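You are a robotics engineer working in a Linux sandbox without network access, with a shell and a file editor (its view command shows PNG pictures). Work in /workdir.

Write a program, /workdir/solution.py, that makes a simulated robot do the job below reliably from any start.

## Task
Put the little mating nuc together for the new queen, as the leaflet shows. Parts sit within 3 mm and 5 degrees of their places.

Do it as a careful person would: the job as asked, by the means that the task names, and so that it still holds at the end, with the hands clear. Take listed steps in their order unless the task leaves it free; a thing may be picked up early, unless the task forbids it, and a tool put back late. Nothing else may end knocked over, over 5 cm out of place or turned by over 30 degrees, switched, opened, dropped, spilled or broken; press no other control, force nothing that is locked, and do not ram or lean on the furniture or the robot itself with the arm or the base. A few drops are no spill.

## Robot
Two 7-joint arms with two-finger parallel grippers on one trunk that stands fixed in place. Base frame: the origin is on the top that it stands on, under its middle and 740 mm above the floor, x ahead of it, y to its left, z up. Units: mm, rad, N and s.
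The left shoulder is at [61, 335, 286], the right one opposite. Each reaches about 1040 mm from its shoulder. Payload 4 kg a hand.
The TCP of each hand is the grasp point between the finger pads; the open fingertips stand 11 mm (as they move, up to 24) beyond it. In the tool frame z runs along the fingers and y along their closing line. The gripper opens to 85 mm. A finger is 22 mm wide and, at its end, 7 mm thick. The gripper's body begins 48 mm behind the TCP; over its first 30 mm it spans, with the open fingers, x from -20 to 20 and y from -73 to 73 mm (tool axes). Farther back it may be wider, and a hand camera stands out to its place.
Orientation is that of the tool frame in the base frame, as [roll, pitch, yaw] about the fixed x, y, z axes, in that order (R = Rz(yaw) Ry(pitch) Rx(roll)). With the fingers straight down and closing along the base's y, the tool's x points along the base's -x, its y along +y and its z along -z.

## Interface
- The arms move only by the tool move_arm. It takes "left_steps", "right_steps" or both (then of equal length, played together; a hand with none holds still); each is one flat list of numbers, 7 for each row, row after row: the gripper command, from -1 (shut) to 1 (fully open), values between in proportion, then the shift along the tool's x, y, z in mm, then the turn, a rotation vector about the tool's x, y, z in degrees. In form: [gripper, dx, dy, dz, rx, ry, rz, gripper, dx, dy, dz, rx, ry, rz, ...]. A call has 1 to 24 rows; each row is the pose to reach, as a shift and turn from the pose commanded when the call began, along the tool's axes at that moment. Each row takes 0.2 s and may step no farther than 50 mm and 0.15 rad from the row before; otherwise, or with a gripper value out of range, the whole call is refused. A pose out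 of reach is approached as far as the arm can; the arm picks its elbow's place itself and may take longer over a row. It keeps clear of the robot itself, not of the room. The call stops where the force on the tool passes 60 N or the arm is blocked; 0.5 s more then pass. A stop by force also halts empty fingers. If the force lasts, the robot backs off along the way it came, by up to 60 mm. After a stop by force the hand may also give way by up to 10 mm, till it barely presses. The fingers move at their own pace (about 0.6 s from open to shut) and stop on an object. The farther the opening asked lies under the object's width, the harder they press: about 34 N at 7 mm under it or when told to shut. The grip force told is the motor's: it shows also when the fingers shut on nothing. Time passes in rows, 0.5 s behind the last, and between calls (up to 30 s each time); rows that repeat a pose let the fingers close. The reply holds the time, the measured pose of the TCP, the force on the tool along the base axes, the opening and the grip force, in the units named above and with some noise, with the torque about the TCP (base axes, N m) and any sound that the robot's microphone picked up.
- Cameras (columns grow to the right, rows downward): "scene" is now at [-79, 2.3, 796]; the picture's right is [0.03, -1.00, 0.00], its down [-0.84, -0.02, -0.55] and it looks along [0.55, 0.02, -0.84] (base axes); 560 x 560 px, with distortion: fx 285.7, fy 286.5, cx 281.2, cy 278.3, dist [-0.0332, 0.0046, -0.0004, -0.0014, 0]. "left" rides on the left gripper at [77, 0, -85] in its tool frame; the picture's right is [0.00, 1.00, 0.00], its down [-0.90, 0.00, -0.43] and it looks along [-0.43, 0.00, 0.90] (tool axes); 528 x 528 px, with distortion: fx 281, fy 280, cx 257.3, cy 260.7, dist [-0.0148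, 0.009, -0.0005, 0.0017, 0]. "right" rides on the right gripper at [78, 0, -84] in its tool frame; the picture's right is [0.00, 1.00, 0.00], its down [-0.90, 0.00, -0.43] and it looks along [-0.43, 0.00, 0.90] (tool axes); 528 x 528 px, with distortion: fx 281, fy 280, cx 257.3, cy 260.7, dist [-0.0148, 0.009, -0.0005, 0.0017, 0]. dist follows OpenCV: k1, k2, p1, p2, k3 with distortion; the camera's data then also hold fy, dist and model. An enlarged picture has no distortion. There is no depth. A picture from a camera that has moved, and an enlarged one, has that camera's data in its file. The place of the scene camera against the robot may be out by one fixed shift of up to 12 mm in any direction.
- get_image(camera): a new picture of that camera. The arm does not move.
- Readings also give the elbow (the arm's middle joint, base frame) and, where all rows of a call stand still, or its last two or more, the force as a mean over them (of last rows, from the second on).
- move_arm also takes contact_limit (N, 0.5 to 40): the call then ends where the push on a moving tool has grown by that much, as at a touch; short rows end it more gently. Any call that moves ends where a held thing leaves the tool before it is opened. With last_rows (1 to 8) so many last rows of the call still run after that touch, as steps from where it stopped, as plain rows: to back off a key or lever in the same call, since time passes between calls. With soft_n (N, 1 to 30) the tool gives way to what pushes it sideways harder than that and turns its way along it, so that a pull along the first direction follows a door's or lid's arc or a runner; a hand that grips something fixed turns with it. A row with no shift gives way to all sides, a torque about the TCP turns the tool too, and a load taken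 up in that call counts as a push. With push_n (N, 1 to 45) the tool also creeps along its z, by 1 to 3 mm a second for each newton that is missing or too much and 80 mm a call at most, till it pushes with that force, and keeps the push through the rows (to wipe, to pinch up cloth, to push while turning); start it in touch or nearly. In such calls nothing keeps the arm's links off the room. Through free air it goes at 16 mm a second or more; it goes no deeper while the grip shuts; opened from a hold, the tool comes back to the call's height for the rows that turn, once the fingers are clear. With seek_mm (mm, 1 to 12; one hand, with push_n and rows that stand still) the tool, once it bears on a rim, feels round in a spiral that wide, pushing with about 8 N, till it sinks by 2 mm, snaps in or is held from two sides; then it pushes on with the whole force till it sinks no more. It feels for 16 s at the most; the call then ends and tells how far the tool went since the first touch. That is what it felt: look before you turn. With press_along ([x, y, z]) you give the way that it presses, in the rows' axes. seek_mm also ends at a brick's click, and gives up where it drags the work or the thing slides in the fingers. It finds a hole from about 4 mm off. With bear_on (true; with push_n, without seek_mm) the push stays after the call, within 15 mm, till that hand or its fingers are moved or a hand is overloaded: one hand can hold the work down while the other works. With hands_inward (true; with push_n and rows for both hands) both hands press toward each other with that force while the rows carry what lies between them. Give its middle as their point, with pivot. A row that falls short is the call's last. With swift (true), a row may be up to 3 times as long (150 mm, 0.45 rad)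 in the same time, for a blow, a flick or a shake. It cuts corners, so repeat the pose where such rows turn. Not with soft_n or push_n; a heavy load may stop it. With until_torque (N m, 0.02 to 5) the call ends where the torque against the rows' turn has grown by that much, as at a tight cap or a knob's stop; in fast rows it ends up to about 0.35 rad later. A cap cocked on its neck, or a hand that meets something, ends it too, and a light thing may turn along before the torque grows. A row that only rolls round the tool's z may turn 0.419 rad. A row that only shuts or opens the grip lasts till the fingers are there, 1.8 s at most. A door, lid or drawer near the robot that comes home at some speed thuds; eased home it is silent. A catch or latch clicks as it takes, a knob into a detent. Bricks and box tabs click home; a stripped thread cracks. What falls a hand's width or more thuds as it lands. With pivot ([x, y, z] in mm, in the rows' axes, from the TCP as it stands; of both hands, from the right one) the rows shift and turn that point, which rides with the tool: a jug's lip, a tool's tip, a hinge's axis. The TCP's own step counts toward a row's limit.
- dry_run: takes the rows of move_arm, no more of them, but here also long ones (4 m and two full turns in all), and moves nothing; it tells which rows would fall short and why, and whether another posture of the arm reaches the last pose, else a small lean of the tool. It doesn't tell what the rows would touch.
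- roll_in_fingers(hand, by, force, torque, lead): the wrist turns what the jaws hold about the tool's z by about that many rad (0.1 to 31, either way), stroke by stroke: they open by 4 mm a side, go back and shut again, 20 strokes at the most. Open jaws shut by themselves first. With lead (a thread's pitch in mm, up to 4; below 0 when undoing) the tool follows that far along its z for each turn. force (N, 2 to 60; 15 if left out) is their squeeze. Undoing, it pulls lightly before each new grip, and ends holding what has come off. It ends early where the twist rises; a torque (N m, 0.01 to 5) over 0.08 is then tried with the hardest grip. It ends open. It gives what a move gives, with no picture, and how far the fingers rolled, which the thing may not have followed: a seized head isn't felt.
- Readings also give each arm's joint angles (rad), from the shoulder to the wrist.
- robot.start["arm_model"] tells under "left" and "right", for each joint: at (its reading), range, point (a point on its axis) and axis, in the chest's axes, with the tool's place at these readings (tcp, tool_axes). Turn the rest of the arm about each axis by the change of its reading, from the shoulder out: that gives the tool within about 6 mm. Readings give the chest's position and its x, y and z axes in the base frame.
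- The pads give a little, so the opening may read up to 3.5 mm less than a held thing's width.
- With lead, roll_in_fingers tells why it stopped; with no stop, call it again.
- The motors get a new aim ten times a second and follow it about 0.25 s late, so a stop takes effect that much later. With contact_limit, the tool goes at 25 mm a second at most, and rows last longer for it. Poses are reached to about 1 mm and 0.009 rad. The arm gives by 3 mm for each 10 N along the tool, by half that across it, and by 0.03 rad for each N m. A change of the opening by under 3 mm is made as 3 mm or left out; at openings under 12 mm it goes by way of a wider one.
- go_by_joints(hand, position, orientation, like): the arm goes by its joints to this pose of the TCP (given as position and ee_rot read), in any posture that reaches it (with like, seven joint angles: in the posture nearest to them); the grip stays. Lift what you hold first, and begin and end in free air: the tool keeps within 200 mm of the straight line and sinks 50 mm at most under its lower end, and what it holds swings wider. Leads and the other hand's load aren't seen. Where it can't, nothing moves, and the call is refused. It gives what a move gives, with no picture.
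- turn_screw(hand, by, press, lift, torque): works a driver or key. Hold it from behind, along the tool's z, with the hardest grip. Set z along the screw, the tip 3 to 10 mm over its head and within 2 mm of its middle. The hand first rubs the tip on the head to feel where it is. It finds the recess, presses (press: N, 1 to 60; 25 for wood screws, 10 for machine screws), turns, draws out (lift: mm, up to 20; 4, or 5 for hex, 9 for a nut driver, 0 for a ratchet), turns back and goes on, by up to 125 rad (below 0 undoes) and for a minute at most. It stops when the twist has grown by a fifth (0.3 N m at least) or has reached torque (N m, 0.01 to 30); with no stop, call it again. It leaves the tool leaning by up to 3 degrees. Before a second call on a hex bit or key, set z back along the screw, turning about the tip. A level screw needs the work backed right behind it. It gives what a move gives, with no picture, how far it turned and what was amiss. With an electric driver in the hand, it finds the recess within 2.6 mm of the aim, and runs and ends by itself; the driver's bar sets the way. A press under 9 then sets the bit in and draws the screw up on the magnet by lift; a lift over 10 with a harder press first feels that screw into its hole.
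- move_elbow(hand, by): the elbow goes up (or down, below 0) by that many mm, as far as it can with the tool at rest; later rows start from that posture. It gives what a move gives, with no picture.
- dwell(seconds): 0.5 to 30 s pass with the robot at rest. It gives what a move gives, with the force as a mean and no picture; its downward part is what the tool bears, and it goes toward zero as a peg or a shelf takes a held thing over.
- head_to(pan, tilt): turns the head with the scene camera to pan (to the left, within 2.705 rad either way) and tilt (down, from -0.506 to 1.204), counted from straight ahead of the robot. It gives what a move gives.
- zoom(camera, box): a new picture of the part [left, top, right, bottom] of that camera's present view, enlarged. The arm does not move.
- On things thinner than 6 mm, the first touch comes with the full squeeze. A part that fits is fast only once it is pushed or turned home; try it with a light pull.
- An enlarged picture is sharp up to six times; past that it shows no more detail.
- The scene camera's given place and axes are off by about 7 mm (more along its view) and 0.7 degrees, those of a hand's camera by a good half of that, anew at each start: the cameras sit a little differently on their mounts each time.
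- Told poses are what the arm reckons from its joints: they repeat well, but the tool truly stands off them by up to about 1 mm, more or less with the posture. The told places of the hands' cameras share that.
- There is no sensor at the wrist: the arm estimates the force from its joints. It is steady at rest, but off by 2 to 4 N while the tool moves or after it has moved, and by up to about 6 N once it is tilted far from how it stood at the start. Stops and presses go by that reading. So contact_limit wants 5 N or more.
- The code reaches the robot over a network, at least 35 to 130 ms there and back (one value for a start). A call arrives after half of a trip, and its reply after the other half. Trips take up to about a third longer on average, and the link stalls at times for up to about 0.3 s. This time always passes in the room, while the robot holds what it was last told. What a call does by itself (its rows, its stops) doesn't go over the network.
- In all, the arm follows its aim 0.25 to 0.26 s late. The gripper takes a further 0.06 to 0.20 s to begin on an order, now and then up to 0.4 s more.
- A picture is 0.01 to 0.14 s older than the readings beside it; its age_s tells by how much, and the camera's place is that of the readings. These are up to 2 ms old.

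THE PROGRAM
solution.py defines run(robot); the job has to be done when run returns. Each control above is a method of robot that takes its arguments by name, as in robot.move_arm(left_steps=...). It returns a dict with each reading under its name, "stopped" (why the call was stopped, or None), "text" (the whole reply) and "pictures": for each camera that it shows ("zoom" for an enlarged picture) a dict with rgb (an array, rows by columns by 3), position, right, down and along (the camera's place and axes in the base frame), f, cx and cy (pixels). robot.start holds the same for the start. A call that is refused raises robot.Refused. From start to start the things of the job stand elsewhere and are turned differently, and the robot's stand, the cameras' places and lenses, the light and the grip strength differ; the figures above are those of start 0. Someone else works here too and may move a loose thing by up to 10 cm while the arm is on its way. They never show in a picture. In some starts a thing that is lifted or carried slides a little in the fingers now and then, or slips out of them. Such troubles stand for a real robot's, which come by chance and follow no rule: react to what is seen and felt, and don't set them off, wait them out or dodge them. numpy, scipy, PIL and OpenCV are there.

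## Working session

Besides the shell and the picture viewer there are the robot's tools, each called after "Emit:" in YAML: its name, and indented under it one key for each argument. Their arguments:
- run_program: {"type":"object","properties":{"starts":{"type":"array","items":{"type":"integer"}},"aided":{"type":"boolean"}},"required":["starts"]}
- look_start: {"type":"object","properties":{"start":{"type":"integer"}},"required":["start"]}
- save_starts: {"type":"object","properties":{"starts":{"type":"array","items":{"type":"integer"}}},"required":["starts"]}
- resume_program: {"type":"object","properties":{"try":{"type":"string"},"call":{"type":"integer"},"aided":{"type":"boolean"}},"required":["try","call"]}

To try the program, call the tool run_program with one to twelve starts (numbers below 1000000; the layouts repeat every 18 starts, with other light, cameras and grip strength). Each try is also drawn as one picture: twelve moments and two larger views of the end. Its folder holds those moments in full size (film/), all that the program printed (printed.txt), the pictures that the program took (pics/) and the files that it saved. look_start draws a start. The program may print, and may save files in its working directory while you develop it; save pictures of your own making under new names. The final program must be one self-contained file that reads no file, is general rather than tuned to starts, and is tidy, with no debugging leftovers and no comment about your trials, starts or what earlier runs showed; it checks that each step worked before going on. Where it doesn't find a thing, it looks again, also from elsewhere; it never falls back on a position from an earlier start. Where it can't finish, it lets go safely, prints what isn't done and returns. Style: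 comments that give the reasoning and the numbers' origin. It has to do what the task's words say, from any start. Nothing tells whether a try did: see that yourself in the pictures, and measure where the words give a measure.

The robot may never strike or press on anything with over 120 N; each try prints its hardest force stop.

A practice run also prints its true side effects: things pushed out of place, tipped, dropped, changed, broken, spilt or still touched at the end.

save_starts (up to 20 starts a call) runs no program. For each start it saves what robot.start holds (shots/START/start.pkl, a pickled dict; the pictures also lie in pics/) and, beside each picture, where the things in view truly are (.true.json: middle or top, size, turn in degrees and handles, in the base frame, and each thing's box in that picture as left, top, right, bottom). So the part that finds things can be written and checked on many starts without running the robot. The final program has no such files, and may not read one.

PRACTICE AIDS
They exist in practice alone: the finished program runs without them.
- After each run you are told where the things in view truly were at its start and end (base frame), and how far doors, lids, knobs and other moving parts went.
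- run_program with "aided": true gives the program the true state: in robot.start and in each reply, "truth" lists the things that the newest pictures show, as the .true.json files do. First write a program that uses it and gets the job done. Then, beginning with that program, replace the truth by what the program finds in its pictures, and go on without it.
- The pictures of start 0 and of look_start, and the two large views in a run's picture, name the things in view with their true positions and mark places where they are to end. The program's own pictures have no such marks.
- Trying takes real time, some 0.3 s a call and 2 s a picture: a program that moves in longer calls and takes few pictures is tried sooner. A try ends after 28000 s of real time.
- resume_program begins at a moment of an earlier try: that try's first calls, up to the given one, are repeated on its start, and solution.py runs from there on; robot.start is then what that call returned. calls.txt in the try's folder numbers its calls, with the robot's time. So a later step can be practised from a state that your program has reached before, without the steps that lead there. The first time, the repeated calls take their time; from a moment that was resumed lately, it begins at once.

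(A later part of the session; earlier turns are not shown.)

```bash
cd /workdir; cat src/i_job.py
```

```text
# ---------------------------------------------------------------- the job

STEEPEST = 52  # degrees of lean; with more, the gripper's body comes down to the things around
HOVER = 55  # mm back from a grip, where the hand stops for a last look
TRIES = 7  # at one part


class Job(Watch):
    restless = 0  # failed tries at the present part; each makes the next choice of grip more random
    onlooker = None  # the other hand while it watches a part go in; False if it can't

    # ---- planning

    def at_stop(self, seat, stop, held):
        """The tool's pose for a part (held: its pose in the tool frame) at an offset from its seat."""
        return self.body.T @ pose(stop) @ seat @ inv(held)

    def strain(self, arm, tool):
        """The cost of a tool pose: for its lean, and for being near the ends of the arm's reach."""
        if lean(tool) > STEEPEST or not (arm.might_reach(tool) and arm.might_reach(backed(tool, HOVER))):
            return np.inf
        span = np.linalg.norm(apply(tool, (0, 0, -310)) - arm.points[1])
        return lean(tool) / 40 + max(span - 640, 360 - span, 0) / 40

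    def room(self, part, T, tool, width, more):
        """The gap around a gripper that comes up to a part at T, opened by so much more than its width, and shuts."""
        others = self.things(part) + [self.mast]
        return min(self.gap(tool, width, others), *(self.gap(backed(tool, by), min(width + more, 85), others) for by in (0, 12, 30, HOVER)),
                   *(9 * self.gap(backed(tool, by), width + 4, [Thing(part.shape, T)]) - 3 for by in (0, 12)))

    def room_at_seat(self, part, seat, held, width):
        tool = self.at_stop(seat, (0, 0, 0), held)
        others = self.things(part) + [self.mast]
        above = self.gap(self.at_stop(seat, part.stops[1], held), width, [t for t in others if t is not self.body and t.holder is not self.body],
                         Thing(part.shape, held))
        return min(above, *(self.gap(backed(tool, by), width + RELEASE, others) for by in (0, 15, HOVER)))

    def way_in(self, arm, part, seat, held, width, start, q):
        """Rows that carry a part to its first stop, if the arm can also go on from there to the seat."""
        poses = [self.at_stop(seat, stop, held) for stop in (part.stops[0], (0, 0, 0))]
        way = self.route(arm, poses[0], start, q, Thing(part.shape, held), part, width)
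        if way and arm.follow(way[1], rows_between(*poses) + rows_between(poses[1], backed(poses[1], HOVER))):
            return way[0]
        return None

    def lifted(self, part, tool, grip):
        """Straight up from a grip till the part is clear of its rack or whatever it lies among."""
        for by in range(25, 140, 15):
            if self.gap(raised(tool, by), grip.width, self.things(part), Thing(part.shape, inv(grip.T))) > 8:
                break
        return raised(tool, by)

    def side_by_side(self, giver, giver_width, taker):
        """The gap between two grippers on one part while one comes and the other goes; poses in the part's frame."""
        up = shift(z=1000)
        return min(self.gap(up @ backed(a, by), min(wide + 12, 85), [Thing(gripper_shape(round(narrow)), up @ b)])
                   for a, wide, b, narrow in ((taker.T, taker.width, giver, giver_width), (giver, giver_width, taker.T, taker.width))
                   for by in (0, 25))

    def last_grips(self, arm, part):
        """The grips with which this arm could put the part in, as (cost, grip, seat), the cheapest first."""
        options = [(grip.cost + self.strain(arm, self.body.T @ seat @ grip.T), grip, seat)
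                   for grip in part.grips for seat in part.seats]
        return sorted((o for o in options if o[0] < np.inf), key=lambda o: o[0])

    def plan_pick(self, part):
        """The hand, the grip and the opening to take a part up with: for putting it in, or else for handing it over."""
        least = 1.2 - 0.5 * self.restless

        @lru_cache(None)
        def pick_cost(grip):
            gaps = {more: self.room(part, part.T, part.T @ grip.T, grip.width, more) for more in (16, 8)}
            return min((max(6 - gap, 0) / 2 + (more < 16) if gap > least else np.inf, more) for more, gap in gaps.items())

        @lru_cache(None)
        def seat_cost(grip, number):
            gap = self.room_at_seat(part, part.seats[number], inv(grip.T), grip.width)
            return max(2 - gap, 0) if gap > -0.5 else np.inf

        def takeover_cost(arm, grip):
            for cost, last, seat in self.last_grips(self.other(arm), part)[:12]:
                number = next(i for i, s in enumerate(part.seats) if s is seat)
                if seat_cost(last, number) < np.inf and (gap := self.side_by_side(grip.T, grip.width, last)) > 5:
                    return cost + max(20 - gap, 0) / 8
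            return 15  # it would have to be laid down in the open and taken up anew

        options = []
        for arm, grip in itertools.product(self.arms.values(), part.grips):
            tool = part.T @ grip.T
            cost = grip.cost + self.strain(arm, tool) + apart(arm.T, tool) / 1000 + angle(arm.T, tool) / 400
            cost += 1.5 * self.restless * RANDOM.random()
            options.append((cost + 6, arm, grip, None))
            for number, seat in enumerate(part.seats):
                there = self.body.T @ seat @ grip.T
                options.append((cost + self.strain(arm, there) + angle(tool, there) / 400, arm, grip, number))
        # Best first: the costly checks are made only for an option that is still the cheapest without them.
        queue = [(cost, i, False) for i, (cost, *_) in enumerate(options) if cost < np.inf]
        heapq.heapify(queue)
        while queue:
            cost, i, checked = heapq.heappop(queue)
            _, arm, grip, number = options[i]
            extra, more = pick_cost(grip)
            if not checked:
                if extra < np.inf:
                    extra += takeover_cost(arm, grip) if number is None else seat_cost(grip, number)
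                if extra < np.inf:
                    heapq.heappush(queue, (cost + extra, i, True))
                continue
            with self.imagined(self.other(arm), *self.other(arm).parked):
                tool = part.T @ grip.T
                hover, up = backed(tool, HOVER), self.lifted(part, tool, grip)
                way = self.route(arm, hover, opening=min(grip.width + more, 85))
                course = way and arm.follow(way[1], rows_between(hover, tool) + rows_between(tool, up))
                if course and (number is None or self.way_in(arm, part, part.seats[number], inv(grip.T), grip.width, up, course[-1])):
                    return arm, grip, grip.width + more
        part.sure = False
        raise Trouble(f"there is no way to take the {part.name} and put it in")

    def plan_entry(self, arm, part):
        """The seat for the part as this hand holds it and the rows to its first stop, or None."""
        tools = [self.at_stop(seat, (0, 0, 0), part.T) for seat in part.seats]
        costs = [self.strain(arm, tool) + angle(arm.T, tool) / 400 + self.restless * RANDOM.random() for tool in tools]
        for i in np.argsort(costs):
            if costs[i] < np.inf and self.room_at_seat(part, part.seats[i], part.T, part.grip.width) > -1.5:
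                rows = self.way_in(arm, part, part.seats[i], part.T, part.grip.width, arm.T, arm.q)
                if rows:
                    return part.seats[i], rows
        return None

    def plan_meeting(self, giver, part):
        """The other hand's grip, and the giver's rows to a pose in the air where the hands lean toward each other."""
        taker, options, tried = self.other(giver), [], []
        for cost, grip, seat in self.last_grips(taker, part):
            if len(tried) > 5 or grip in tried or self.room_at_seat(part, seat, inv(grip.T), grip.width) < -0.5:
                continue
            gap = self.side_by_side(inv(part.T), part.grip.width, grip)
            if gap < 3:
                continue
            tried.append(grip)
            second = part.T @ grip.T
            across, down = unit(EZ - second[:3, 2]), unit(EZ + second[:3, 2] + 1e-3 * EX)
            R = Rotation.align_vectors([-giver.side * EY, -EZ], [across, down], [10, 1])[0].as_matrix()
            for place, yaw, pitch in itertools.product(((470, 0, 290), (560, 0, 250), (420, 0, 380)), (0, 25, -25),
                                                       (0, 25, -25, 50, -50, 90, -90, 135, -135, 180)):
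                T = pose(place) @ turn(EZ, yaw) @ turn(EY, pitch) @ pose(R=R) @ pose(-second[:3, 3] / 2)
                steepest = max(lean(T), lean(T @ second))
                if steepest < 110 and giver.might_reach(T) and taker.might_reach(T @ second):
                    options.append((cost + max(20 - gap, 0) / 8 + steepest / 30 + abs(yaw) / 60 + angle(giver.T, T) / 300
                                    + abs(place[0] - 470) / 200 + self.restless * RANDOM.random(), grip, T))
        for _, grip, T in sorted(options, key=lambda option: option[0])[:80]:
            way = self.route(giver, T)
            if way and giver.follow(way[1], rows_between(T, backed(T, 70))):
                with self.imagined(giver, T, way[1]):
                    tool = T @ part.T @ grip.T
                    second = self.route(taker, backed(tool, HOVER), opening=grip.width + 12)
                    if second and taker.follow(second[1], rows_between(backed(tool, HOVER), tool)):
                        return grip, way[0]
        return None

    # ---- doing

    def close_on(self, arm, part, grip, T):
        """Feel the way to a grip on a part at T and shut the jaws; they must stop at the part's width."""
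        tool, opening = T @ grip.T, arm.asked
        self.play(arm, rows_between(arm.T, backed(tool, 22), mm=17))
        goal = unturned(tool, arm.T, fingertip(grip.width) * EZ)
        if self.feel_to(arm, goal, start=backed(goal, 22)) and (apart(arm.T, goal) < 1.2 or self.feel_to(arm, goal)):
            self.jaws(arm, 0)
            if max(grip.width - 4, 0.8) < arm.opening < grip.width + 2.5:
                part.holder, part.grip, part.views = arm.name, grip, []
                part.T = part.anchor = pinched(part, inv(arm.T) @ T)
                return
            self.jaws(arm, opening)
        self.play(arm, rows_between(arm.T, backed(tool, HOVER), mm=20))
        raise Trouble(f"the {arm.name} hand got no proper grip on the {part.name}")

    def pick(self, part):
        arm, grip, opening = self.plan_pick(part)
        self.park(self.other(arm))
        arm.asked = min(opening, 85)
        self.travel(arm, backed(part.T @ grip.T, HOVER))
        part.sure = False
        before = part.T
        score = self.track(part, part.views + [self.look(arm, middle_of(part), part.shape.radius + 25)])
        if score < SEEN or displacement(part.shape, before, part.T) > 7:
            raise Trouble(f"the {part.name} is not where it was")
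        if self.room(part, part.T, part.T @ grip.T, grip.width, opening - grip.width) < -0.5 * self.restless:
            raise Trouble(f"there is no room for the fingers at the {part.name}")
        self.close_on(arm, part, grip, part.T)
        up = self.lifted(part, arm.T, grip)
        if not self.feel_to(arm, raised(arm.T, 15), force=18):
            self.let_go(arm, part, opening)
            raise Trouble(f"the {part.name} is caught on something")
        self.travel(arm, up, rows_between(arm.T, up, mm=25))
        self.track_held(part, [self.look(arm)], fresh=True)

    def let_go(self, arm, part, opening):
        """Open so far and draw back; once the fingers are clear they open fully, to be out of the camera's way."""
        part.T, part.holder, part.sure = part.place(self.tools()), None, False
        self.jaws(arm, opening)
        clear, away = backed(arm.T, 14), backed(arm.T, HOVER)
        room = self.gap(away, 85, self.obstacles(arm)) > 10
        self.play(arm, [clear] + rows_between(clear, away, mm=25) + [away], then_open=85 if room else None)

    def hand_over(self, giver, part):
        """Pass the part to the other hand in the air, into a grip by which it can be put in."""
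        taker = self.other(giver)
        self.park(taker)
        plan = self.plan_meeting(giver, part)
        if plan is None:
            self.set_down(giver, part)
            raise Trouble(f"the {part.name} can't be put in as it was held")
        grip, rows = plan
        self.travel(giver, rows[-1], rows)
        self.track_held(part, [self.look(giver)])
        taker.asked = min(grip.width + 12, 85)
        seen = Thing(part.shape, part.place(self.tools()))  # the part as the taker's own camera places it
        self.travel(taker, backed(seen.T @ grip.T, HOVER))
        if self.track(seen, [self.look(taker, middle_of(seen), part.shape.radius + 25)], part) < SEEN / 2:
            self.park(taker)
            self.set_down(giver, part)
            raise Trouble(f"the {part.name} is not held as was thought")
        opening = part.grip.width + 12
        self.close_on(taker, part, grip, seen.T)
        self.jaws(giver, opening)
        self.play(giver, rows_between(giver.T, backed(giver.T, 70), mm=20))
        self.park(giver)
        self.track_held(part, [self.look(taker)], fresh=True)

    def set_down(self, arm, part):
        """Lay a part on a free spot of the board, in the way that keeps the hand most upright."""
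        others, held = self.obstacles(arm), part.T
        rests = sorted(part.shape.rests, key=lambda R: lean(pose(R=R) @ inv(held)))[:2]
        spots = apply(self.board.T, [(x, y, MAT) for x in range(-380, 381, 40) for y in range(-120, 121, 40)])
        # Room is worth up to 90 mm around the part, so that it can be taken up again in any way.
        around = [Thing(RACKS, self.board.T)] + [t for t in others if t is not self.board]
        room = np.min([t.shape.distance(apply(inv(t.place(self.tools())), spots + 10 * EZ)) for t in around], 0)
        worth = np.minimum(room - part.shape.radius, 90) - np.linalg.norm(spots - arm.points[1] - (400, 0, 0), axis=1) / 8
        for R, spot in itertools.product(rests, spots[np.argsort(-worth)[:40]]):
            for yaw in range(0, 360, 60):
                T = turn(EZ, yaw) @ pose(R=R)
                corners = apply(T, part.shape.hull)
                tool = pose(spot - (*corners[:, :2].mean(0), corners[:, 2].min())) @ T @ inv(held)
                if arm.might_reach(tool) and self.gap(raised(tool, 12), part.grip.width + 12, others, part) > 10:
                    way = self.route(arm, raised(tool, 12))
                    if way:
                        self.travel(arm, raised(tool, 12), way[0])
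                        self.feel_to(arm, raised(tool, -1), mm=2)
                        return self.let_go(arm, part, part.grip.width + 12)

    def call_onlooker(self, arm, part, seat):
        """Bring the other hand to where it sees the part going in, if it can get there and hasn't been called yet."""
        if self.onlooker is None:
            self.onlooker = False
            with suppress(Trouble):
                points = apply(self.body.T @ raised(seat, part.stops[1][2]), part.shape.hull)
                self.go_and_see(self.other(arm), points, (), (65, 55, 75), (300, 360), [part, self.body], 35)
                self.onlooker = self.other(arm)

    def sight(self, arm, part, seat, close=False):
        """Measure the held part and the body in the same pictures, so that the camera's own errors cancel."""
        key, anchor, before = apply(part.place(self.tools()), part.key), part.anchor, self.body.T
        views = [self.look(arm, key, 70)] if close and part.shape.radius < 100 else []
        views.append(self.look(arm))
        if not self.onlooker and self.track_held(part, views) > 2.5:  # so large a slip needs two eyes to measure it
            self.call_onlooker(arm, part, seat)
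            if self.onlooker:
                part.anchor = anchor
        side = self.onlooker and self.look(self.onlooker, middle_of(self.body) + 40 * EZ, 170)
        # A body that was moved far fits in many wrong places; it needs a proper search.
        score = self.track(self.body, [side] if side else views)
        self.body.sure = score > 0.75 * SEEN and displacement(BODY, before, self.body.T) < 7
        if not self.body.sure:
            raise Trouble("the nuc body is not where it was")
        if side:
            self.track_held(part, views, side=side)

    def misfit(self, part, lower=0):
        """How far a part, set so many mm lower, is from its seat, where 1 is the task's 3 mm or 5 degrees."""
        T = raised(inv(self.body.T) @ part.place(self.tools()), -lower)
        return min(max(np.linalg.norm(apply(T, part.shape.middle) - apply(seat, part.shape.middle)) / 3,
                       (tilt(T) if part.round else angle(T, seat)) / 5) for seat in part.seats)

    def try_entry(self, arm, part, seat, stops, nudge):
        """Lower the part from stop to stop, setting it right on the way; tells whether it got home."""
        def tool(stop):
            return unturned(self.at_stop(seat, stop + nudge, part.T), arm.T, apply(part.T, part.key))

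        def lower(above, stop, force=7, mm=3):
            return self.feel_to(arm, tool(stop), force, mm, tool(above)) and arm.T[2, 3] < tool(stop)[2, 3] + 1.5

        above = stops[0]
        for number, stop in enumerate(stops[1:]):
            if not lower(above, stop, mm=3 if number else 5):
                return False
            self.sight(arm, part, seat, close=not number)
            off = apply(arm.T @ part.T, part.key) - apply(tool(stop) @ part.T, part.key)
            if number and displacement(part.shape, arm.T @ part.T, tool(stop) @ part.T) > 3:
                return False  # a corner is caught, and the part turns in the fingers
            above = stop
            if not number and (np.linalg.norm(off[:2]) > 0.6 or angle(arm.T, tool(stop)) > 0):
                above = stop - 3 * EZ  # the last free millimetres serve to set it right
                lower(stop, above)
        # A part that is home stops the hand within a millimetre or two of where it should, or slips a little.
        if lower(above, 3 * EZ, part.push, 3 if above[2] < 30 else 5):
            lower(3 * EZ, -5 * EZ, part.push, 1.5)
        reached = (inv(self.body.T) @ arm.T @ part.T)[2, 3] - seat[2, 3]
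        if not -3.7 < reached < 2.2:
            return False
        self.sight(arm, part, seat)
        return self.misfit(part, reached) < 0.9

    def rise_to(self, arm, part, seat, stop):
        """Straight up, till the part is at least as high as this stop."""
        rise = self.at_stop(seat, stop, part.T)[2, 3] - arm.T[2, 3]
        if rise > 0:
            self.play(arm, rows_between(arm.T, raised(arm.T, rise), mm=10))

    def seat_part(self, arm, part, seat):
        """Try the entry till it works: three times as measured, then a little to each side. Tells whether it did."""
        stops, self.onlooker = part.stops, None
        nudges = [0 * EX] * 3 + [mm * sign * way for mm in (0.8, 1.6) for way in part.nudges for sign in (1, -1)]
        for count, nudge in enumerate(nudges):
            # The roof hides the body from the hand that holds it; and two eyes may do what one has failed at.
            if count == (0 if part.shape is ROOF or self.restless else 2):
                self.call_onlooker(arm, part, seat)
            for _ in range(3):
                self.sight(arm, part, seat)
                goal = self.at_stop(seat, stops[0], part.T)
                if displacement(part.shape, arm.T @ part.T, goal @ part.T) < 4:
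                    break
                if self.room_at_seat(part, seat, part.T, part.grip.width) < -1.5:
                    return False
                self.feel_to(arm, goal)
            if self.try_entry(arm, part, seat, stops, nudge):
                return True
            stops = [part.stops[1] + 6 * EZ] + part.stops[1:]
            self.rise_to(arm, part, seat, stops[0])
        return False

    def insert(self, arm, part, seat, rows):
        self.travel(arm, rows[-1], rows)
        try:
            if not self.seat_part(arm, part, seat):
                self.body.sure = False
                raise Trouble(f"the {part.name} does not go in")
        except Trouble:
            if part.held:
                self.rise_to(arm, part, seat, part.stops[0])
            raise
        self.let_go(arm, part, part.grip.width + RELEASE)
        # The touch has told that it is in. It could still have come up with the fingers, or fallen over.
        view = self.look(arm)
        self.track(self.body, [view])
        part.T = placed = self.body.T @ seat
        there, in_sight = agreement([view], part, self.things()), len(view.outline(part, self.things(part))) > 60
        best = self.track(part, [view])
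        if in_sight and (best < SEEN / 2 or (self.misfit(part) > 0.8 and there < 0.75 * best)):
            raise Trouble(f"the {part.name} may not sit right")
        part.T = placed

    def install(self, part):
        self.find(self.body)
        if part.held and self.restless and self.restless % 2 == 0:  # this hold has had its chances
            self.set_down(self.arms[part.holder], part)
        if not part.held:
            self.find(part, afresh=self.restless in (1, 4))
            if self.misfit(part) < 3 and part.views:
                self.track(self.body, part.views)
            if self.misfit(part) < 0.85:
                return
            self.pick(part)
        self.park(self.other(self.arms[part.holder]))
        plan = self.plan_entry(self.arms[part.holder], part)
        if plan is None:
            self.hand_over(self.arms[part.holder], part)
            plan = self.plan_entry(self.arms[part.holder], part)
        if plan is None:
            raise Trouble(f"there is no way to the {part.name}'s place")
        self.insert(self.arms[part.holder], part, *plan)

    def work_through(self, step):
        """Put in the parts of one step; one that can't be taken now waits for the others. Returns those left."""
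        left, failures = list(step), {part: 0 for part in step}
        while left and failures[left[0]] < TRIES:
            part = left[0]
            self.restless = max(failures[part] - 1, 0)
            try:
                self.install(part)
            except (Trouble, self.robot.Refused) as trouble:
                print(f"Trying again: {trouble}")
                failures[part] += 1
                if not part.held:
                    left.append(left.pop(0))
                continue
            part.T, part.holder = inv(self.body.T) @ part.T, self.body
            left.remove(part)
            print(f"The {part.name} is in.")
        return left

    def clear_away(self):
        """Lay down what is still held and take both hands away."""
        for arm in self.arms.values():
            for action in (lambda: self.load(arm) and self.set_down(arm, self.load(arm)), lambda: self.park(arm)):
                try:
                    action()
                except (Trouble, self.robot.Refused) as trouble:
                    print(f"While clearing away: {trouble}")


def run(robot):
    job = Job(robot)
    try:
        job.survey()
        for step in job.steps:
            if job.work_through(step):
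                break
    except (Trouble, robot.Refused) as trouble:
        print(f"Stopped: {trouble}")
    job.clear_away()
    missing = [part.name for part in job.parts if part.holder is not job.body]
    print("Not done: " + ", ".join(missing) if missing else "The nuc is put together.")
```

```bash
cd /workdir; cat p1.py p2.py tab.py; cat sim.py; cat build.py dbg.py lg.py
```

```text
from sim import *
def mkjob(st):
    s=Sim(st); job=Job(s)
    for arm in job.arms.values(): job.play(arm, rows_between(arm.T, arm.pulled_in(raised(arm.T, max(0, 350 - arm.T[2, 3])))))
    for arm in sorted(job.arms.values(), key=lambda a: -a.side * a.T[1, 3]): job.park(arm)
    L=list(s.th)
    for t in (job.board,job.leaflet,job.body,*job.parts):
        for o in L:
            if o.shape is t.shape: t.T=o.T; t.sure=True; t.simt=o; L.remove(o); break
    return s,job
def done(job,n):
    for step in job.steps[:n]:
        for p in step: p.T=p.seats[0]; p.holder=job.body; p.simt.T=job.body.T@p.seats[0]
if __name__=='__main__':
    s,job=mkjob(int(sys.argv[1])); done(job,3)
    for part in job.steps[3]:
        print(part.name,fmt(part.T))
        for i,g in enumerate(part.grips):
            tool=part.T@g.T
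            st=[job.strain(a,tool) for a in job.arms.values()]
            if min(st)<99: print(i,g.width,'lean %.0f'%lean(tool),np.round(st,1),'room %.1f %.1f'%(job.room(part,part.T,tool,g.width,16),job.room(part,part.T,tool,g.width,8)),'side',np.round([job.side_by_side(g.T,g.width,l) for l in part.grips[:12]],0))
        for a in job.arms.values():
            for c,g,seat in job.last_grips(a,part): print(a.name,part.grips.index(g),'%.1f'%c,'%.1f'%job.room_at_seat(part,seat,inv(g.T),g.width))
from p1 import *
import traceback
st,n=int(sys.argv[1]),int(sys.argv[2])
os.makedirs('/tmp/sim%d'%st,exist_ok=True); os.chdir('/tmp/sim%d'%st); exec(open('/workdir/dbg.py').read())
s,job=mkjob(st); done(job,n)
for a in job.arms.values(): a.camera.mount=s.mount[a.name]
job.scene.mount=s.mount['scene']
for p in job.parts: p.sure=tilt(p.T)<5
t0=time.time()
for step in job.steps[n:]:
    if job.work_through(step): break
job.clear_away(); s.report(); print('cpu %.0f'%(time.time()-t0))
import json,glob,pickle
import collections
T=collections.defaultdict(list)
for s in range(18):
    seen={}
    for c in ['scene','left','right']:
        for t in json.load(open(f'shots/{s}/pics/000_{c}.true.json'))['things']:
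            seen[(t['name'],tuple(t['centre']))]=t
    for k,t in seen.items(): T[t['name']].append((s,t))
for n,l in T.items():
    print(n)
    for s,t in l: print('  ',s,t['centre'],t['size'],t['yaw'],t['tilt'],t['foot_top_z'],{k:v for k,v in t.items() if k not in('name','centre','size','yaw','tilt','foot_top_z','box')})
for s in range(18):
    d=pickle.load(open(f'shots/{s}/start.pkl','rb'))
    print(s,d['left_position'],d['right_position'],d['head pan, tilt'],d['pictures']['scene']['position'],d['pictures']['scene']['f'],d['pictures']['left']['f'],d['pictures']['left']['rgb'].shape)
from dev import *
RGB={k:None for k in COLOURS}
def rgb_of(c,level):
    u,v=COLOURS[c][0]-.08,COLOURS[c][1]-.04; g=level-(u+v)/3
    return np.exp([g+u,g,g+v])-8
LIGHT=unit([.3,.5,1.])
def render(T,f,cx,cy,n,things,tools,rng):
    uv=np.stack(np.meshgrid(np.arange(n)+.5,np.arange(n)+.5),-1)
    rays=(unit(np.concatenate([(uv-(cx,cy))/f,np.ones((n,n,1))],-1))@T[:3,:3].T).astype(np.float32)
    depth=np.where(rays[...,2]<-.01,-T[2,3]/np.minimum(rays[...,2],-.01),1e5).astype(np.float32); im=np.zeros((n,n,3),np.float32)+(200,170,125)
    for th in sorted(things,key=lambda t:t.shape.clear):
        P=th.place(tools); eye=apply(inv(P),T[:3,3])
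        for so in th.shape.solids:
            L=apply(inv(T)@P,so.corners)
            if L[:,2].max()<1: continue
            px=L[:,:2]/np.maximum(L[:,2:],1)*f+(cx,cy)
            (x0,y0),(x1,y1)=np.clip([px.min(0)-1,px.max(0)+2],0,n).astype(int)
            if x1<=x0 or y1<=y0: continue
            N=(P[:3,:3]@so.normals.T).astype(np.float32); rate=rays[y0:y1,x0:x1]@N+1e-9
            cr=(so.offsets-so.normals@eye).astype(np.float32)/rate; e=np.where(rate<0,cr,0); k=e.argmax(-1); en=e.max(-1)
            hit=(en<np.where(rate>0,cr,np.inf).min(-1))&(en<depth[y0:y1,x0:x1])&(en>0)
            c=so.colour or 'black'; lo,hi=COLOURS[c][4:]
            lv=np.clip(hi-.25-.55*(1-LIGHT@N),lo+.1,9) if so.colour else 3+.3*(LIGHT@N)
            col=np.array([rgb_of(c,l) for l in lv])[k]
            if c=='clear':
                H=apply(inv(P),T[:3,3]+rays[y0:y1,x0:x1]*en[...,None])
                for x,y,z,r in th.shape.holes: hit&=np.hypot(H[...,0]-x,H[...,1]-y)>r
                col=.75*im[y0:y1,x0:x1]+.25*col
            depth[y0:y1,x0:x1][hit]=en[hit]; im[y0:y1,x0:x1][hit]=col[hit]
    return np.clip(cv2.GaussianBlur(im,(0,0),.6)+rng.normal(0,1.5,im.shape),0,255).astype(np.uint8)
SH={'nuc body':BODY,'comb frame':FRAME,'queen excluder':EXCLUDER,'fondant feeder':FEEDER,'nuc roof':ROOF,'crown board':CROWN,'nuc board':BOARD,'cell plug':PLUG,'feed hole cork':CORK,'entrance slide':RED,'vent slide':GREEN,'nuc leaflet':LEAFLET}
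ROOFP=Shape([box(-115,115,-75,75,31.5,32.5,'white'),box(-40,40,-8,8,32.5,52.5,'handle'),*(box(s*102,s*115,-75,75,10,22,'white') for s in(1,-1)),*(box(s*110,s*115,-75,75,0,22,'white') for s in(1,-1)),*(box(-110,110,s*70,s*75,0,22,'white') for s in(1,-1))],5)
def gap2(a,A,b,B):
    a,b=(ROOFP if x is ROOF else x for x in(a,b))
    if np.linalg.norm(apply(A,a.middle)-apply(B,b.middle))>a.radius+b.radius+1: return 9
    if b is CROWN and a in(PLUG,CORK):
        p=apply(inv(B)@A,a.probes); d=b.distance(p)
        for x,y,z,r in b.holes: d=np.maximum(d,r-np.hypot(p[:,0]-x,p[:,1]-y))
        return d.min()
    return min(b.distance(apply(inv(B)@A,a.edges['points'])).min(),a.distance(apply(inv(A)@B,b.edges['points'])).min())
class Sim:
    class Refused(Exception): pass
    def __init__(s,st,seed=0):
        s.rng=np.random.default_rng(st+100*seed); s.d=pickle.load(open(f'/workdir/shots/{st}/start.pkl','rb')); s.start=dict(s.d); s.clock=0; s.n=0; s.hook=None
        s.A={h:Arm(h,s.d) for h in('left','right')}; s.th=[]; s.mount={c:pose(s.rng.normal(0,2 if c!='scene' else 5,3),rot(s.rng.normal(0,.003,3))) for c in('left','right','scene')}
        s.hold={h:None for h in s.A}; s.hits=[]
        for t in sorted(truth(st),key=lambda t:t['tilt']>3):
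            if t['name'] not in SH: continue
            sh=SH[t['name']]; T=turn(EZ,t['yaw']); z=t['foot_top_z'][0]
            if t['tilt']>20 or (sh in (RED,GREEN) and z<5):
                R=[R for R in sh.rests if (R[2,1]>.8 if sh is not PLUG else abs(R[2,2])<.6)][0]
                if sh is not PLUG and t['tilt']>83: R=[R for R in sh.rests if R[2,1]<-.9][0]
                if sh is not PLUG and t['tilt']==90: R=[R for R in sh.rests if abs(R[2,0])>.7][0]
                T=T@pose(R=R)
            c=apply(T,sh.corners); T=shift(*(np.array(t['centre'][:2])-(c.min(0)+c.max(0))[:2]/2 if sh is not BODY else np.array(t['centre'][:2])-apply(T,sh.middle)[:2]),z-c[:,2].min())@T
            if sh is BOARD or sh is LEAFLET: T[2,3]=0
            th=Thing(sh,T); th.name=t['name']; s.th.append(th)
            if t['tilt']>3: th.T=raised(T,60); s.fall(th)
        for th in s.th:
            if th.shape is FEEDER: th.T=raised(th.T,20); s.fall(th)
    def tools(s): return {h:a.T for h,a in s.A.items()}
    def worst(s,th,T):
        return min([(gap2(th.shape,T,o.shape,o.place(s.tools())),o.name) for o in s.th if o is not th and not(o.shape is BOARD and th.shape in(PLUG,CORK) and tilt(T)<5 and T[2,3]>10)]+[(apply(T,th.shape.corners)[:,2].min(),'table')])
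    def fall(s,th):
        z=0
        for step in(2,.25):
            while s.worst(th,raised(th.T,-step))[0]>-.12 and z<500: th.T=raised(th.T,-step); z+=step
        return z
    def reply(s,stopped=None):
        r={'stopped':stopped,'clock':s.clock,'pictures':{},'text':''}
        for h,a in s.A.items():
            r.update({h+'_position':a.T[:3,3].round(1).tolist(),h+'_ee_rot':Rotation.from_matrix(a.T[:3,:3]).as_euler('xyz').round(3).tolist(),h+'_force':[0,0,0],h+'_joint angles':a.q.tolist(),h+'_opening':a.opening})
        if s.hook: s.hook(s)
        return r
    def ik(s,a,T):
        q=a.q
        for _ in range(4):
            P,pts,ax=a.chain(q); J=np.vstack([np.cross(ax,P[:3,3]-pts).T/300,ax.T]); e=step_between(P,T); e[:3]/=300
            q=np.clip(q+J.T@np.linalg.solve(J@J.T+1e-4*np.eye(6),e),*a.range.T)
        P=a.chain(q)[0]; a.q=q; a.T=T if apart(P,T)<2 and angle(P,T)<1 else P
    def touch(s,h):
        a=s.A[h]; G=gripper_shape(round(a.opening)); P=gripper_probes(round(a.opening))[0]; W=apply(a.T,P)
        g=[(o.shape.distance(apply(inv(o.place(s.tools())),W)).min(),'finger-'+o.name) for o in s.th if o is not s.hold[h]]+[(W[:,2].min(),'finger-table')]
        o=s.A['left' if h=='right' else 'right']; g.append((gripper_shape(round(o.opening)).distance(apply(inv(o.T),W)).min(),'hands'))
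        if s.hold[h] is not None and s.hold[h].holder==h: g.append(s.worst(s.hold[h],s.hold[h].place(s.tools())))
        return min(g)
    def move_arm(s,left_steps=None,right_steps=None,contact_limit=None,**kw):
        h='left' if left_steps else 'right'; a=s.A[h]; rows=np.reshape(left_steps or right_steps,(-1,7)); T0=prev=a.T; s.clock+=.6
        P=[T0@pose(r[1:4],rot(np.radians(r[4:]))) for r in rows]
        if len(rows)>24 or any(apart(A,B)>50 or angle(A,B)>8.6 for A,B in zip([T0]+P,P)) or np.abs(rows[:,0]).max()>1: raise s.Refused('bad rows')
        s.grip(h,42.5*(rows[0,0]+1)); g0=min(s.touch(h)[0],0)
        for T in P:
            n=int(apart(prev,T)/(.7 if contact_limit else 12))+1; s.clock+=max(.2,apart(prev,T)/25 if contact_limit else 0)
            for k in range(1,n+1):
                old=a.T,a.q; s.ik(a,nudged(prev,step_between(prev,T)*k/n)); g,what=s.touch(h)
                if g<g0-.3:
                    if contact_limit: a.T,a.q=old; print('   sim: contact',what); return s.reply('the force on the tool changed by as much as was asked')
                    if g<g0-1.2: a.T,a.q=old; s.hits.append(what); print('   SIM: CRASH',h,what,g); return s.reply('force')
            prev=T
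        s.grip(h,42.5*(rows[-1,0]+1))
        return s.reply()
    def grip(s,h,w):
        a=s.A[h]; th=s.hold[h]
        if th is not None:
            if w>a.opening:
                s.hold[h]=None; a.opening=w; o='left' if h=='right' else 'right'
                if th.holder==h:
                    th.T=th.place(s.tools()); th.holder=None
                    if s.hold[o] is th: th.T=inv(s.A[o].T)@th.T; th.holder=o
                    else:
                        z=s.fall(th)
                        if z>3: print('   SIM: fell',th.name,z)
            return
        if w<a.opening-1:
            best=None
            for th in s.th:
                if th.shape in(BOARD,LEAFLET): continue
                for wd in np.arange(a.opening,w-.01,-1.):
                    p=apply(inv(a.T)@th.place(s.tools()),np.vstack([th.shape.edges['points'],th.shape.skin['points']])); tip=fingertip(wd)
                    p=p[(abs(p[:,0])<11)&(p[:,2]<tip)&(p[:,2]>tip-39)&(abs(p[:,1])<a.opening/2)]
                    if not len(p): 
                        if wd<a.opening-14: break
                        continue
                    if np.ptp(p[:,1])>=wd-.5:
                        if best is None or np.ptp(p[:,1])>best[0]: best=np.ptp(p[:,1]),th,(p[:,1].max()+p[:,1].min())/2
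                        break
            if best:
                wd,th,y=best; a.opening=wd-.8; s.hold[h]=th
                if abs(y)>2: print('   SIM: off-centre grip',y)
                if th.holder is None: th.T=shift(y=-y)@inv(a.T)@th.T; th.holder=h
                return
        a.opening=w
    def go_by_joints(s,hand,position,orientation,like):
        a=s.A[hand]; a.q=np.array(like,float); T=pose(position,Rotation.from_euler('xyz',orientation).as_matrix())
        for R in rows_between(a.chain(a.q)[0],T): s.ik(a,R)
        s.clock+=9; print('   sim: go_by_joints',hand,a.q); return s.reply()
    def zoom(s,camera,box):
        p=s.d['pictures'][camera]; n=len(p['rgb']); k=n/(box[2]-box[0]); s.n+=1; s.clock+=.2
        T=View(p,Camera(camera)).told if camera=='scene' else s.A[camera].T@s.A[camera].eye
        f,cx,cy=p['f']*k,(p['cx']-box[0])*k,(p['cy']-box[1])*k
        G=[Thing(gripper_shape(round(a.opening),h!=camera),a.T) for h,a in s.A.items()]
        rgb=render(T@s.mount[camera],f,cx,cy,n,s.th+G,s.tools(),s.rng); s.last=rgb
        return {'pictures':{'zoom':dict(rgb=rgb,position=T[:3,3],right=T[:3,0],down=T[:3,1],along=T[:3,2],f=f,cx=cx,cy=cy)}}
    def report(s):
        B=[t for t in s.th if t.shape is BODY][0].T; out=[]
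        for t in s.th:
            seats=[x for st in list_steps() for p in st if p.shape is t.shape for x in p.seats]
            if seats: out.append('%s %.1f'%(t.name[:6],min(apart(inv(B)@t.place(s.tools()),x) for x in seats)))
        print('END t=%.0f pics=%d hits=%s'%(s.clock,s.n,s.hits),', '.join(out))
if __name__=='__main__':
    os.makedirs('/tmp/sim'+sys.argv[1],exist_ok=True); os.chdir('/tmp/sim'+sys.argv[1]); exec(open('/workdir/dbg.py').read()); _sv=Watch.survey
    for st in sys.argv[1:]:
        s=Sim(int(st)); t0=time.time(); print('=== start',st)
        def sv(job):
            _sv(job); print('survey %.0fs'%(time.time()-t0),'body',job.body.sure,*['%s:%s'%(p.name[:5],'None' if p.T is None else '%.1f'%min(np.linalg.norm(middle_of(p)-middle_of(t)) for t in s.th if t.shape is p.shape)) for p in [job.body]+job.parts])
        Job.survey=sv
        run(s); s.report(); print('cpu %.0f'%(time.time()-t0))
import glob,sys
s=''.join(open(f).read() for f in sorted(glob.glob('/workdir/src/*.py')))
if 'final' not in sys.argv: s+='\n\n'+open('/workdir/dbg.py').read()+''.join(open(f).read() for f in sys.argv[1:])
open('/workdir/solution.py','w').write(s); print(len(s.splitlines()),'lines')
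# ---- practice-only logging, appended to the program by build.py
import os, pickle, sys, time
LOG = open("log.txt", "w")
def _f(T):
    return "None" if T is None else "(%.1f %.1f %.1f|%.1f %.1f %.1f)" % (*T[:3, 3], *Rotation.from_matrix(T[:3, :3]).as_euler("xyz", degrees=True))
def _who():
    f, names = sys._getframe(2), []
    while f and len(names) < 4:
        if f.f_code.co_name[0] not in "_<" and f.f_code.co_name not in ("run", "install", "work_through"):
            names.append(f.f_code.co_name)
        f = f.f_back
    return "<".join(names)
def _log(*a):
    print(*a, file=LOG, flush=True)
_S = dict(n=0, calls=0, clock=0); _CAP = [1000]; _MOVES = []
_run0 = run
def run(robot):
    try:
        _run0(robot)
    except KeyboardInterrupt:
        print("capped")
    finally:
        pickle.dump(_MOVES, open("moves.pk", "wb"))
def _wrap(cls, name):
    def deco(fn):
        old = getattr(cls, name)
        setattr(cls, name, lambda self, *a, **k: fn(old, self, *a, **k))
    return deco
@_wrap(Cell, "take_in")
def _take_in(old, self, reply):
    _S["calls"] += 1; _S["clock"] = reply["clock"]; _S["reply"] = reply
    return old(self, reply)
@_wrap(Cell, "play")
def _play(old, self, arm, rows, **k):
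    stopped = "exc"
    if _S["clock"] > _CAP[0]:
        _CAP[0] = 1e9; raise KeyboardInterrupt
    _MOVES.append((arm.name, arm.T, rows[-1], k))
    try:
        stopped = old(self, arm, rows, **k)
        return stopped
    finally:
        r = _S["reply"]; _MOVES[-1] += (arm.T, stopped, _S["calls"])
        _log("#%d t%.0f %s %s n=%d" % (_S["calls"], _S["clock"], arm.name[0], _who(), len(rows)), _f(arm.T), "err", np.round(arm.T[:3, 3] - rows[-1][:3, 3], 1), "%.2f" % angle(arm.T, rows[-1]),
             "F", np.round(arm.force, 1), "o%.1f" % arm.opening, np.round(arm.q, 1) if len(rows) > 8 and not k else "", "STOP " + stopped[:90] if stopped else "")
@_wrap(Cell, "look")
def _look(old, self, arm, *a):
    v = old(self, arm, *a)
    _S["n"] += 1; _S["calls"] += 1; v.n = _S["n"]
    cv2.imwrite("v%03d.png" % v.n, v.rgb[:, :, ::-1])
    pickle.dump(dict(f=v.f, centre=v.centre, told=v.told, camera=v.camera.name, mount=v.camera.mount, cast=v.camera.cast, tools=v.tools, openings=v.openings, balls=v.balls, state=_state(self)), open("v%03d.pk" % v.n, "wb"))
    _log("#%d view %d %s %s" % (_S["calls"], v.n, v.camera.name, _who()))
    return v
def _state(job):
    return [(t.T, "body" if t.holder is job.body else t.holder) for t in (job.board, job.leaflet, job.body, *job.parts)]
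@_wrap(Watch, "track")
def _track(old, self, part, views, *a):
    before = part.T; score = old(self, part, views, *a)
    extra = "" if part is self.body else " inbody " + _f(inv(self.body.T) @ part.place(self.tools()))
    _log("   track", getattr(part, "name", "seen"), "%.2f" % score, "d%.1f" % displacement(part.shape, before, part.T), _f(part.T), extra)
    pickle.dump(_state(self), open("s%03d.pk" % views[-1].n, "wb"))
    return score
@_wrap(Watch, "track_held")
def _held(old, self, part, views, **k):
    before = part.T; slip = old(self, part, views, **k)
    _log("   track", part.name, "%.2f" % agreement(views, part, self.things()), "d%.1f" % displacement(part.shape, before, part.T), "SLIP %.1f" % slip if slip else "", "JOINT" if k.get("side") else "",
         "slid " + _f(part.T @ part.grip.T), "inbody " + _f(inv(self.body.T) @ part.place(self.tools())))
    pickle.dump(_state(self), open("s%03d.pk" % views[-1].n, "wb"))
    return slip
@_wrap(Job, "try_entry")
def _entry(old, self, arm, part, seat, *a):
    ok = old(self, arm, part, seat, *a)
    _log("   ENTRY", part.name, ok, _f(inv(seat) @ inv(self.body.T) @ arm.T @ part.T))
    return ok
_best_of = best_of
def best_of(thing, poses, views, *a, **k):
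    r = _best_of(thing, poses, views, *a, **k)
    _log("   best", getattr(thing, "name", "board/leaflet"), _who(), " ".join("%.2f" % s for s, _ in r), _f(r[0][1]))
    return r
@_wrap(Watch, "survey")
def _survey(old, self):
    old(self)
    _log("mounts", *[_f(c.mount) + str(np.round(c.cast[:2], 2)) for c in (self.scene, *(a.camera for a in self.arms.values()))])
    pickle.dump((_state(self), {c.name: (c.mount, c.cast) for c in (self.scene, *(a.camera for a in self.arms.values()))}), open("survey.pk", "wb"))
@_wrap(Watch, "inspect")
def _inspect(old, self, part):
    ok = old(self, part)
    for v in part.views:
        pickle.dump(_state(self), open("s%03d.pk" % v.n, "wb"))
    return ok
@_wrap(Job, "plan_pick")
def _plan(old, self, part):
    t = time.process_time(); arm, grip, opening = r = old(self, part)
    _log("== plan", part.name, arm.name, "w", grip.width, opening, "cost %.1f" % grip.cost, _f(grip.T), "lean %.0f" % lean(part.T @ grip.T), "%.1fs" % (time.process_time() - t))
    return r
@_wrap(Job, "install")
def _install(old, self, part):
    _log("==== install", part.name)
    try:
        return old(self, part)
    except Exception as e:
        _log("!!!!", repr(e)); raise
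import sys,re
# usage: lg.py run 'part name' occurrence_from count [moves]
L=open('runs/%s/log.txt'%sys.argv[1] if sys.argv[1][0]!='/' else sys.argv[1]+'/log.txt').read().split('==== install ')[1:]
if len(sys.argv)==2:
    for i,b in enumerate(L):
        t=re.findall(r' t(\d+) ',b) or ['?']; e=re.findall(r'!!!! (.*)',b); print(i,b.split('\n')[0],'t',t[0],t[-1],'entries',b.count('sight<try_entry'),e[0][8:-1] if e else '')
    sys.exit()
a,b=(list(map(int,sys.argv[2].split('-')))*2)[:2]; mx=int(sys.argv[3]) if len(sys.argv)>3 else 999; out=[]
for blk in L[a:b+1]:
    for l in blk.split('\n'):
        if re.match(r'#\d+ t\d+ . (shift_to|travel<(park|go_and))',l) and 'STOP' not in l and 'all' not in sys.argv: continue
        l=re.sub(r'<(try_entry|seat_part|insert|close_on|pick|find|inspect|hand_over)(?=[< ]|$)','',l); l=re.sub(r'stopped in row (\d+).*',r'\1',l); l=re.sub(r'\[( *-?\d\.\d? *){7}\]','',l); l=re.sub(r' +',' ',l)
        if ' view ' in l: out.append(' v'+l.split()[2]+l.split()[3][0]); continue
        if 'track nuc body' in l: out.append(' |b '+' '.join(re.sub(r'True ','',l[15:]).split()[:2])); continue
        l=re.sub(r'track [a-z ]+','',l) if l.startswith(' track') and not out.append('') else l
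        if l.startswith(' ') and re.match(r' [01]\.',l): out.append(l.replace('True ','')); continue
        if re.match(r'#\d+ t',l) and 'full' not in sys.argv: l=re.sub(r'\([^)]*\) ','',l,count=1)
        out.append(('' if l.startswith(' track') else '\n')+l.replace('True ',''))
print('\n'.join(''.join(out).split('\n')[:mx]))
```

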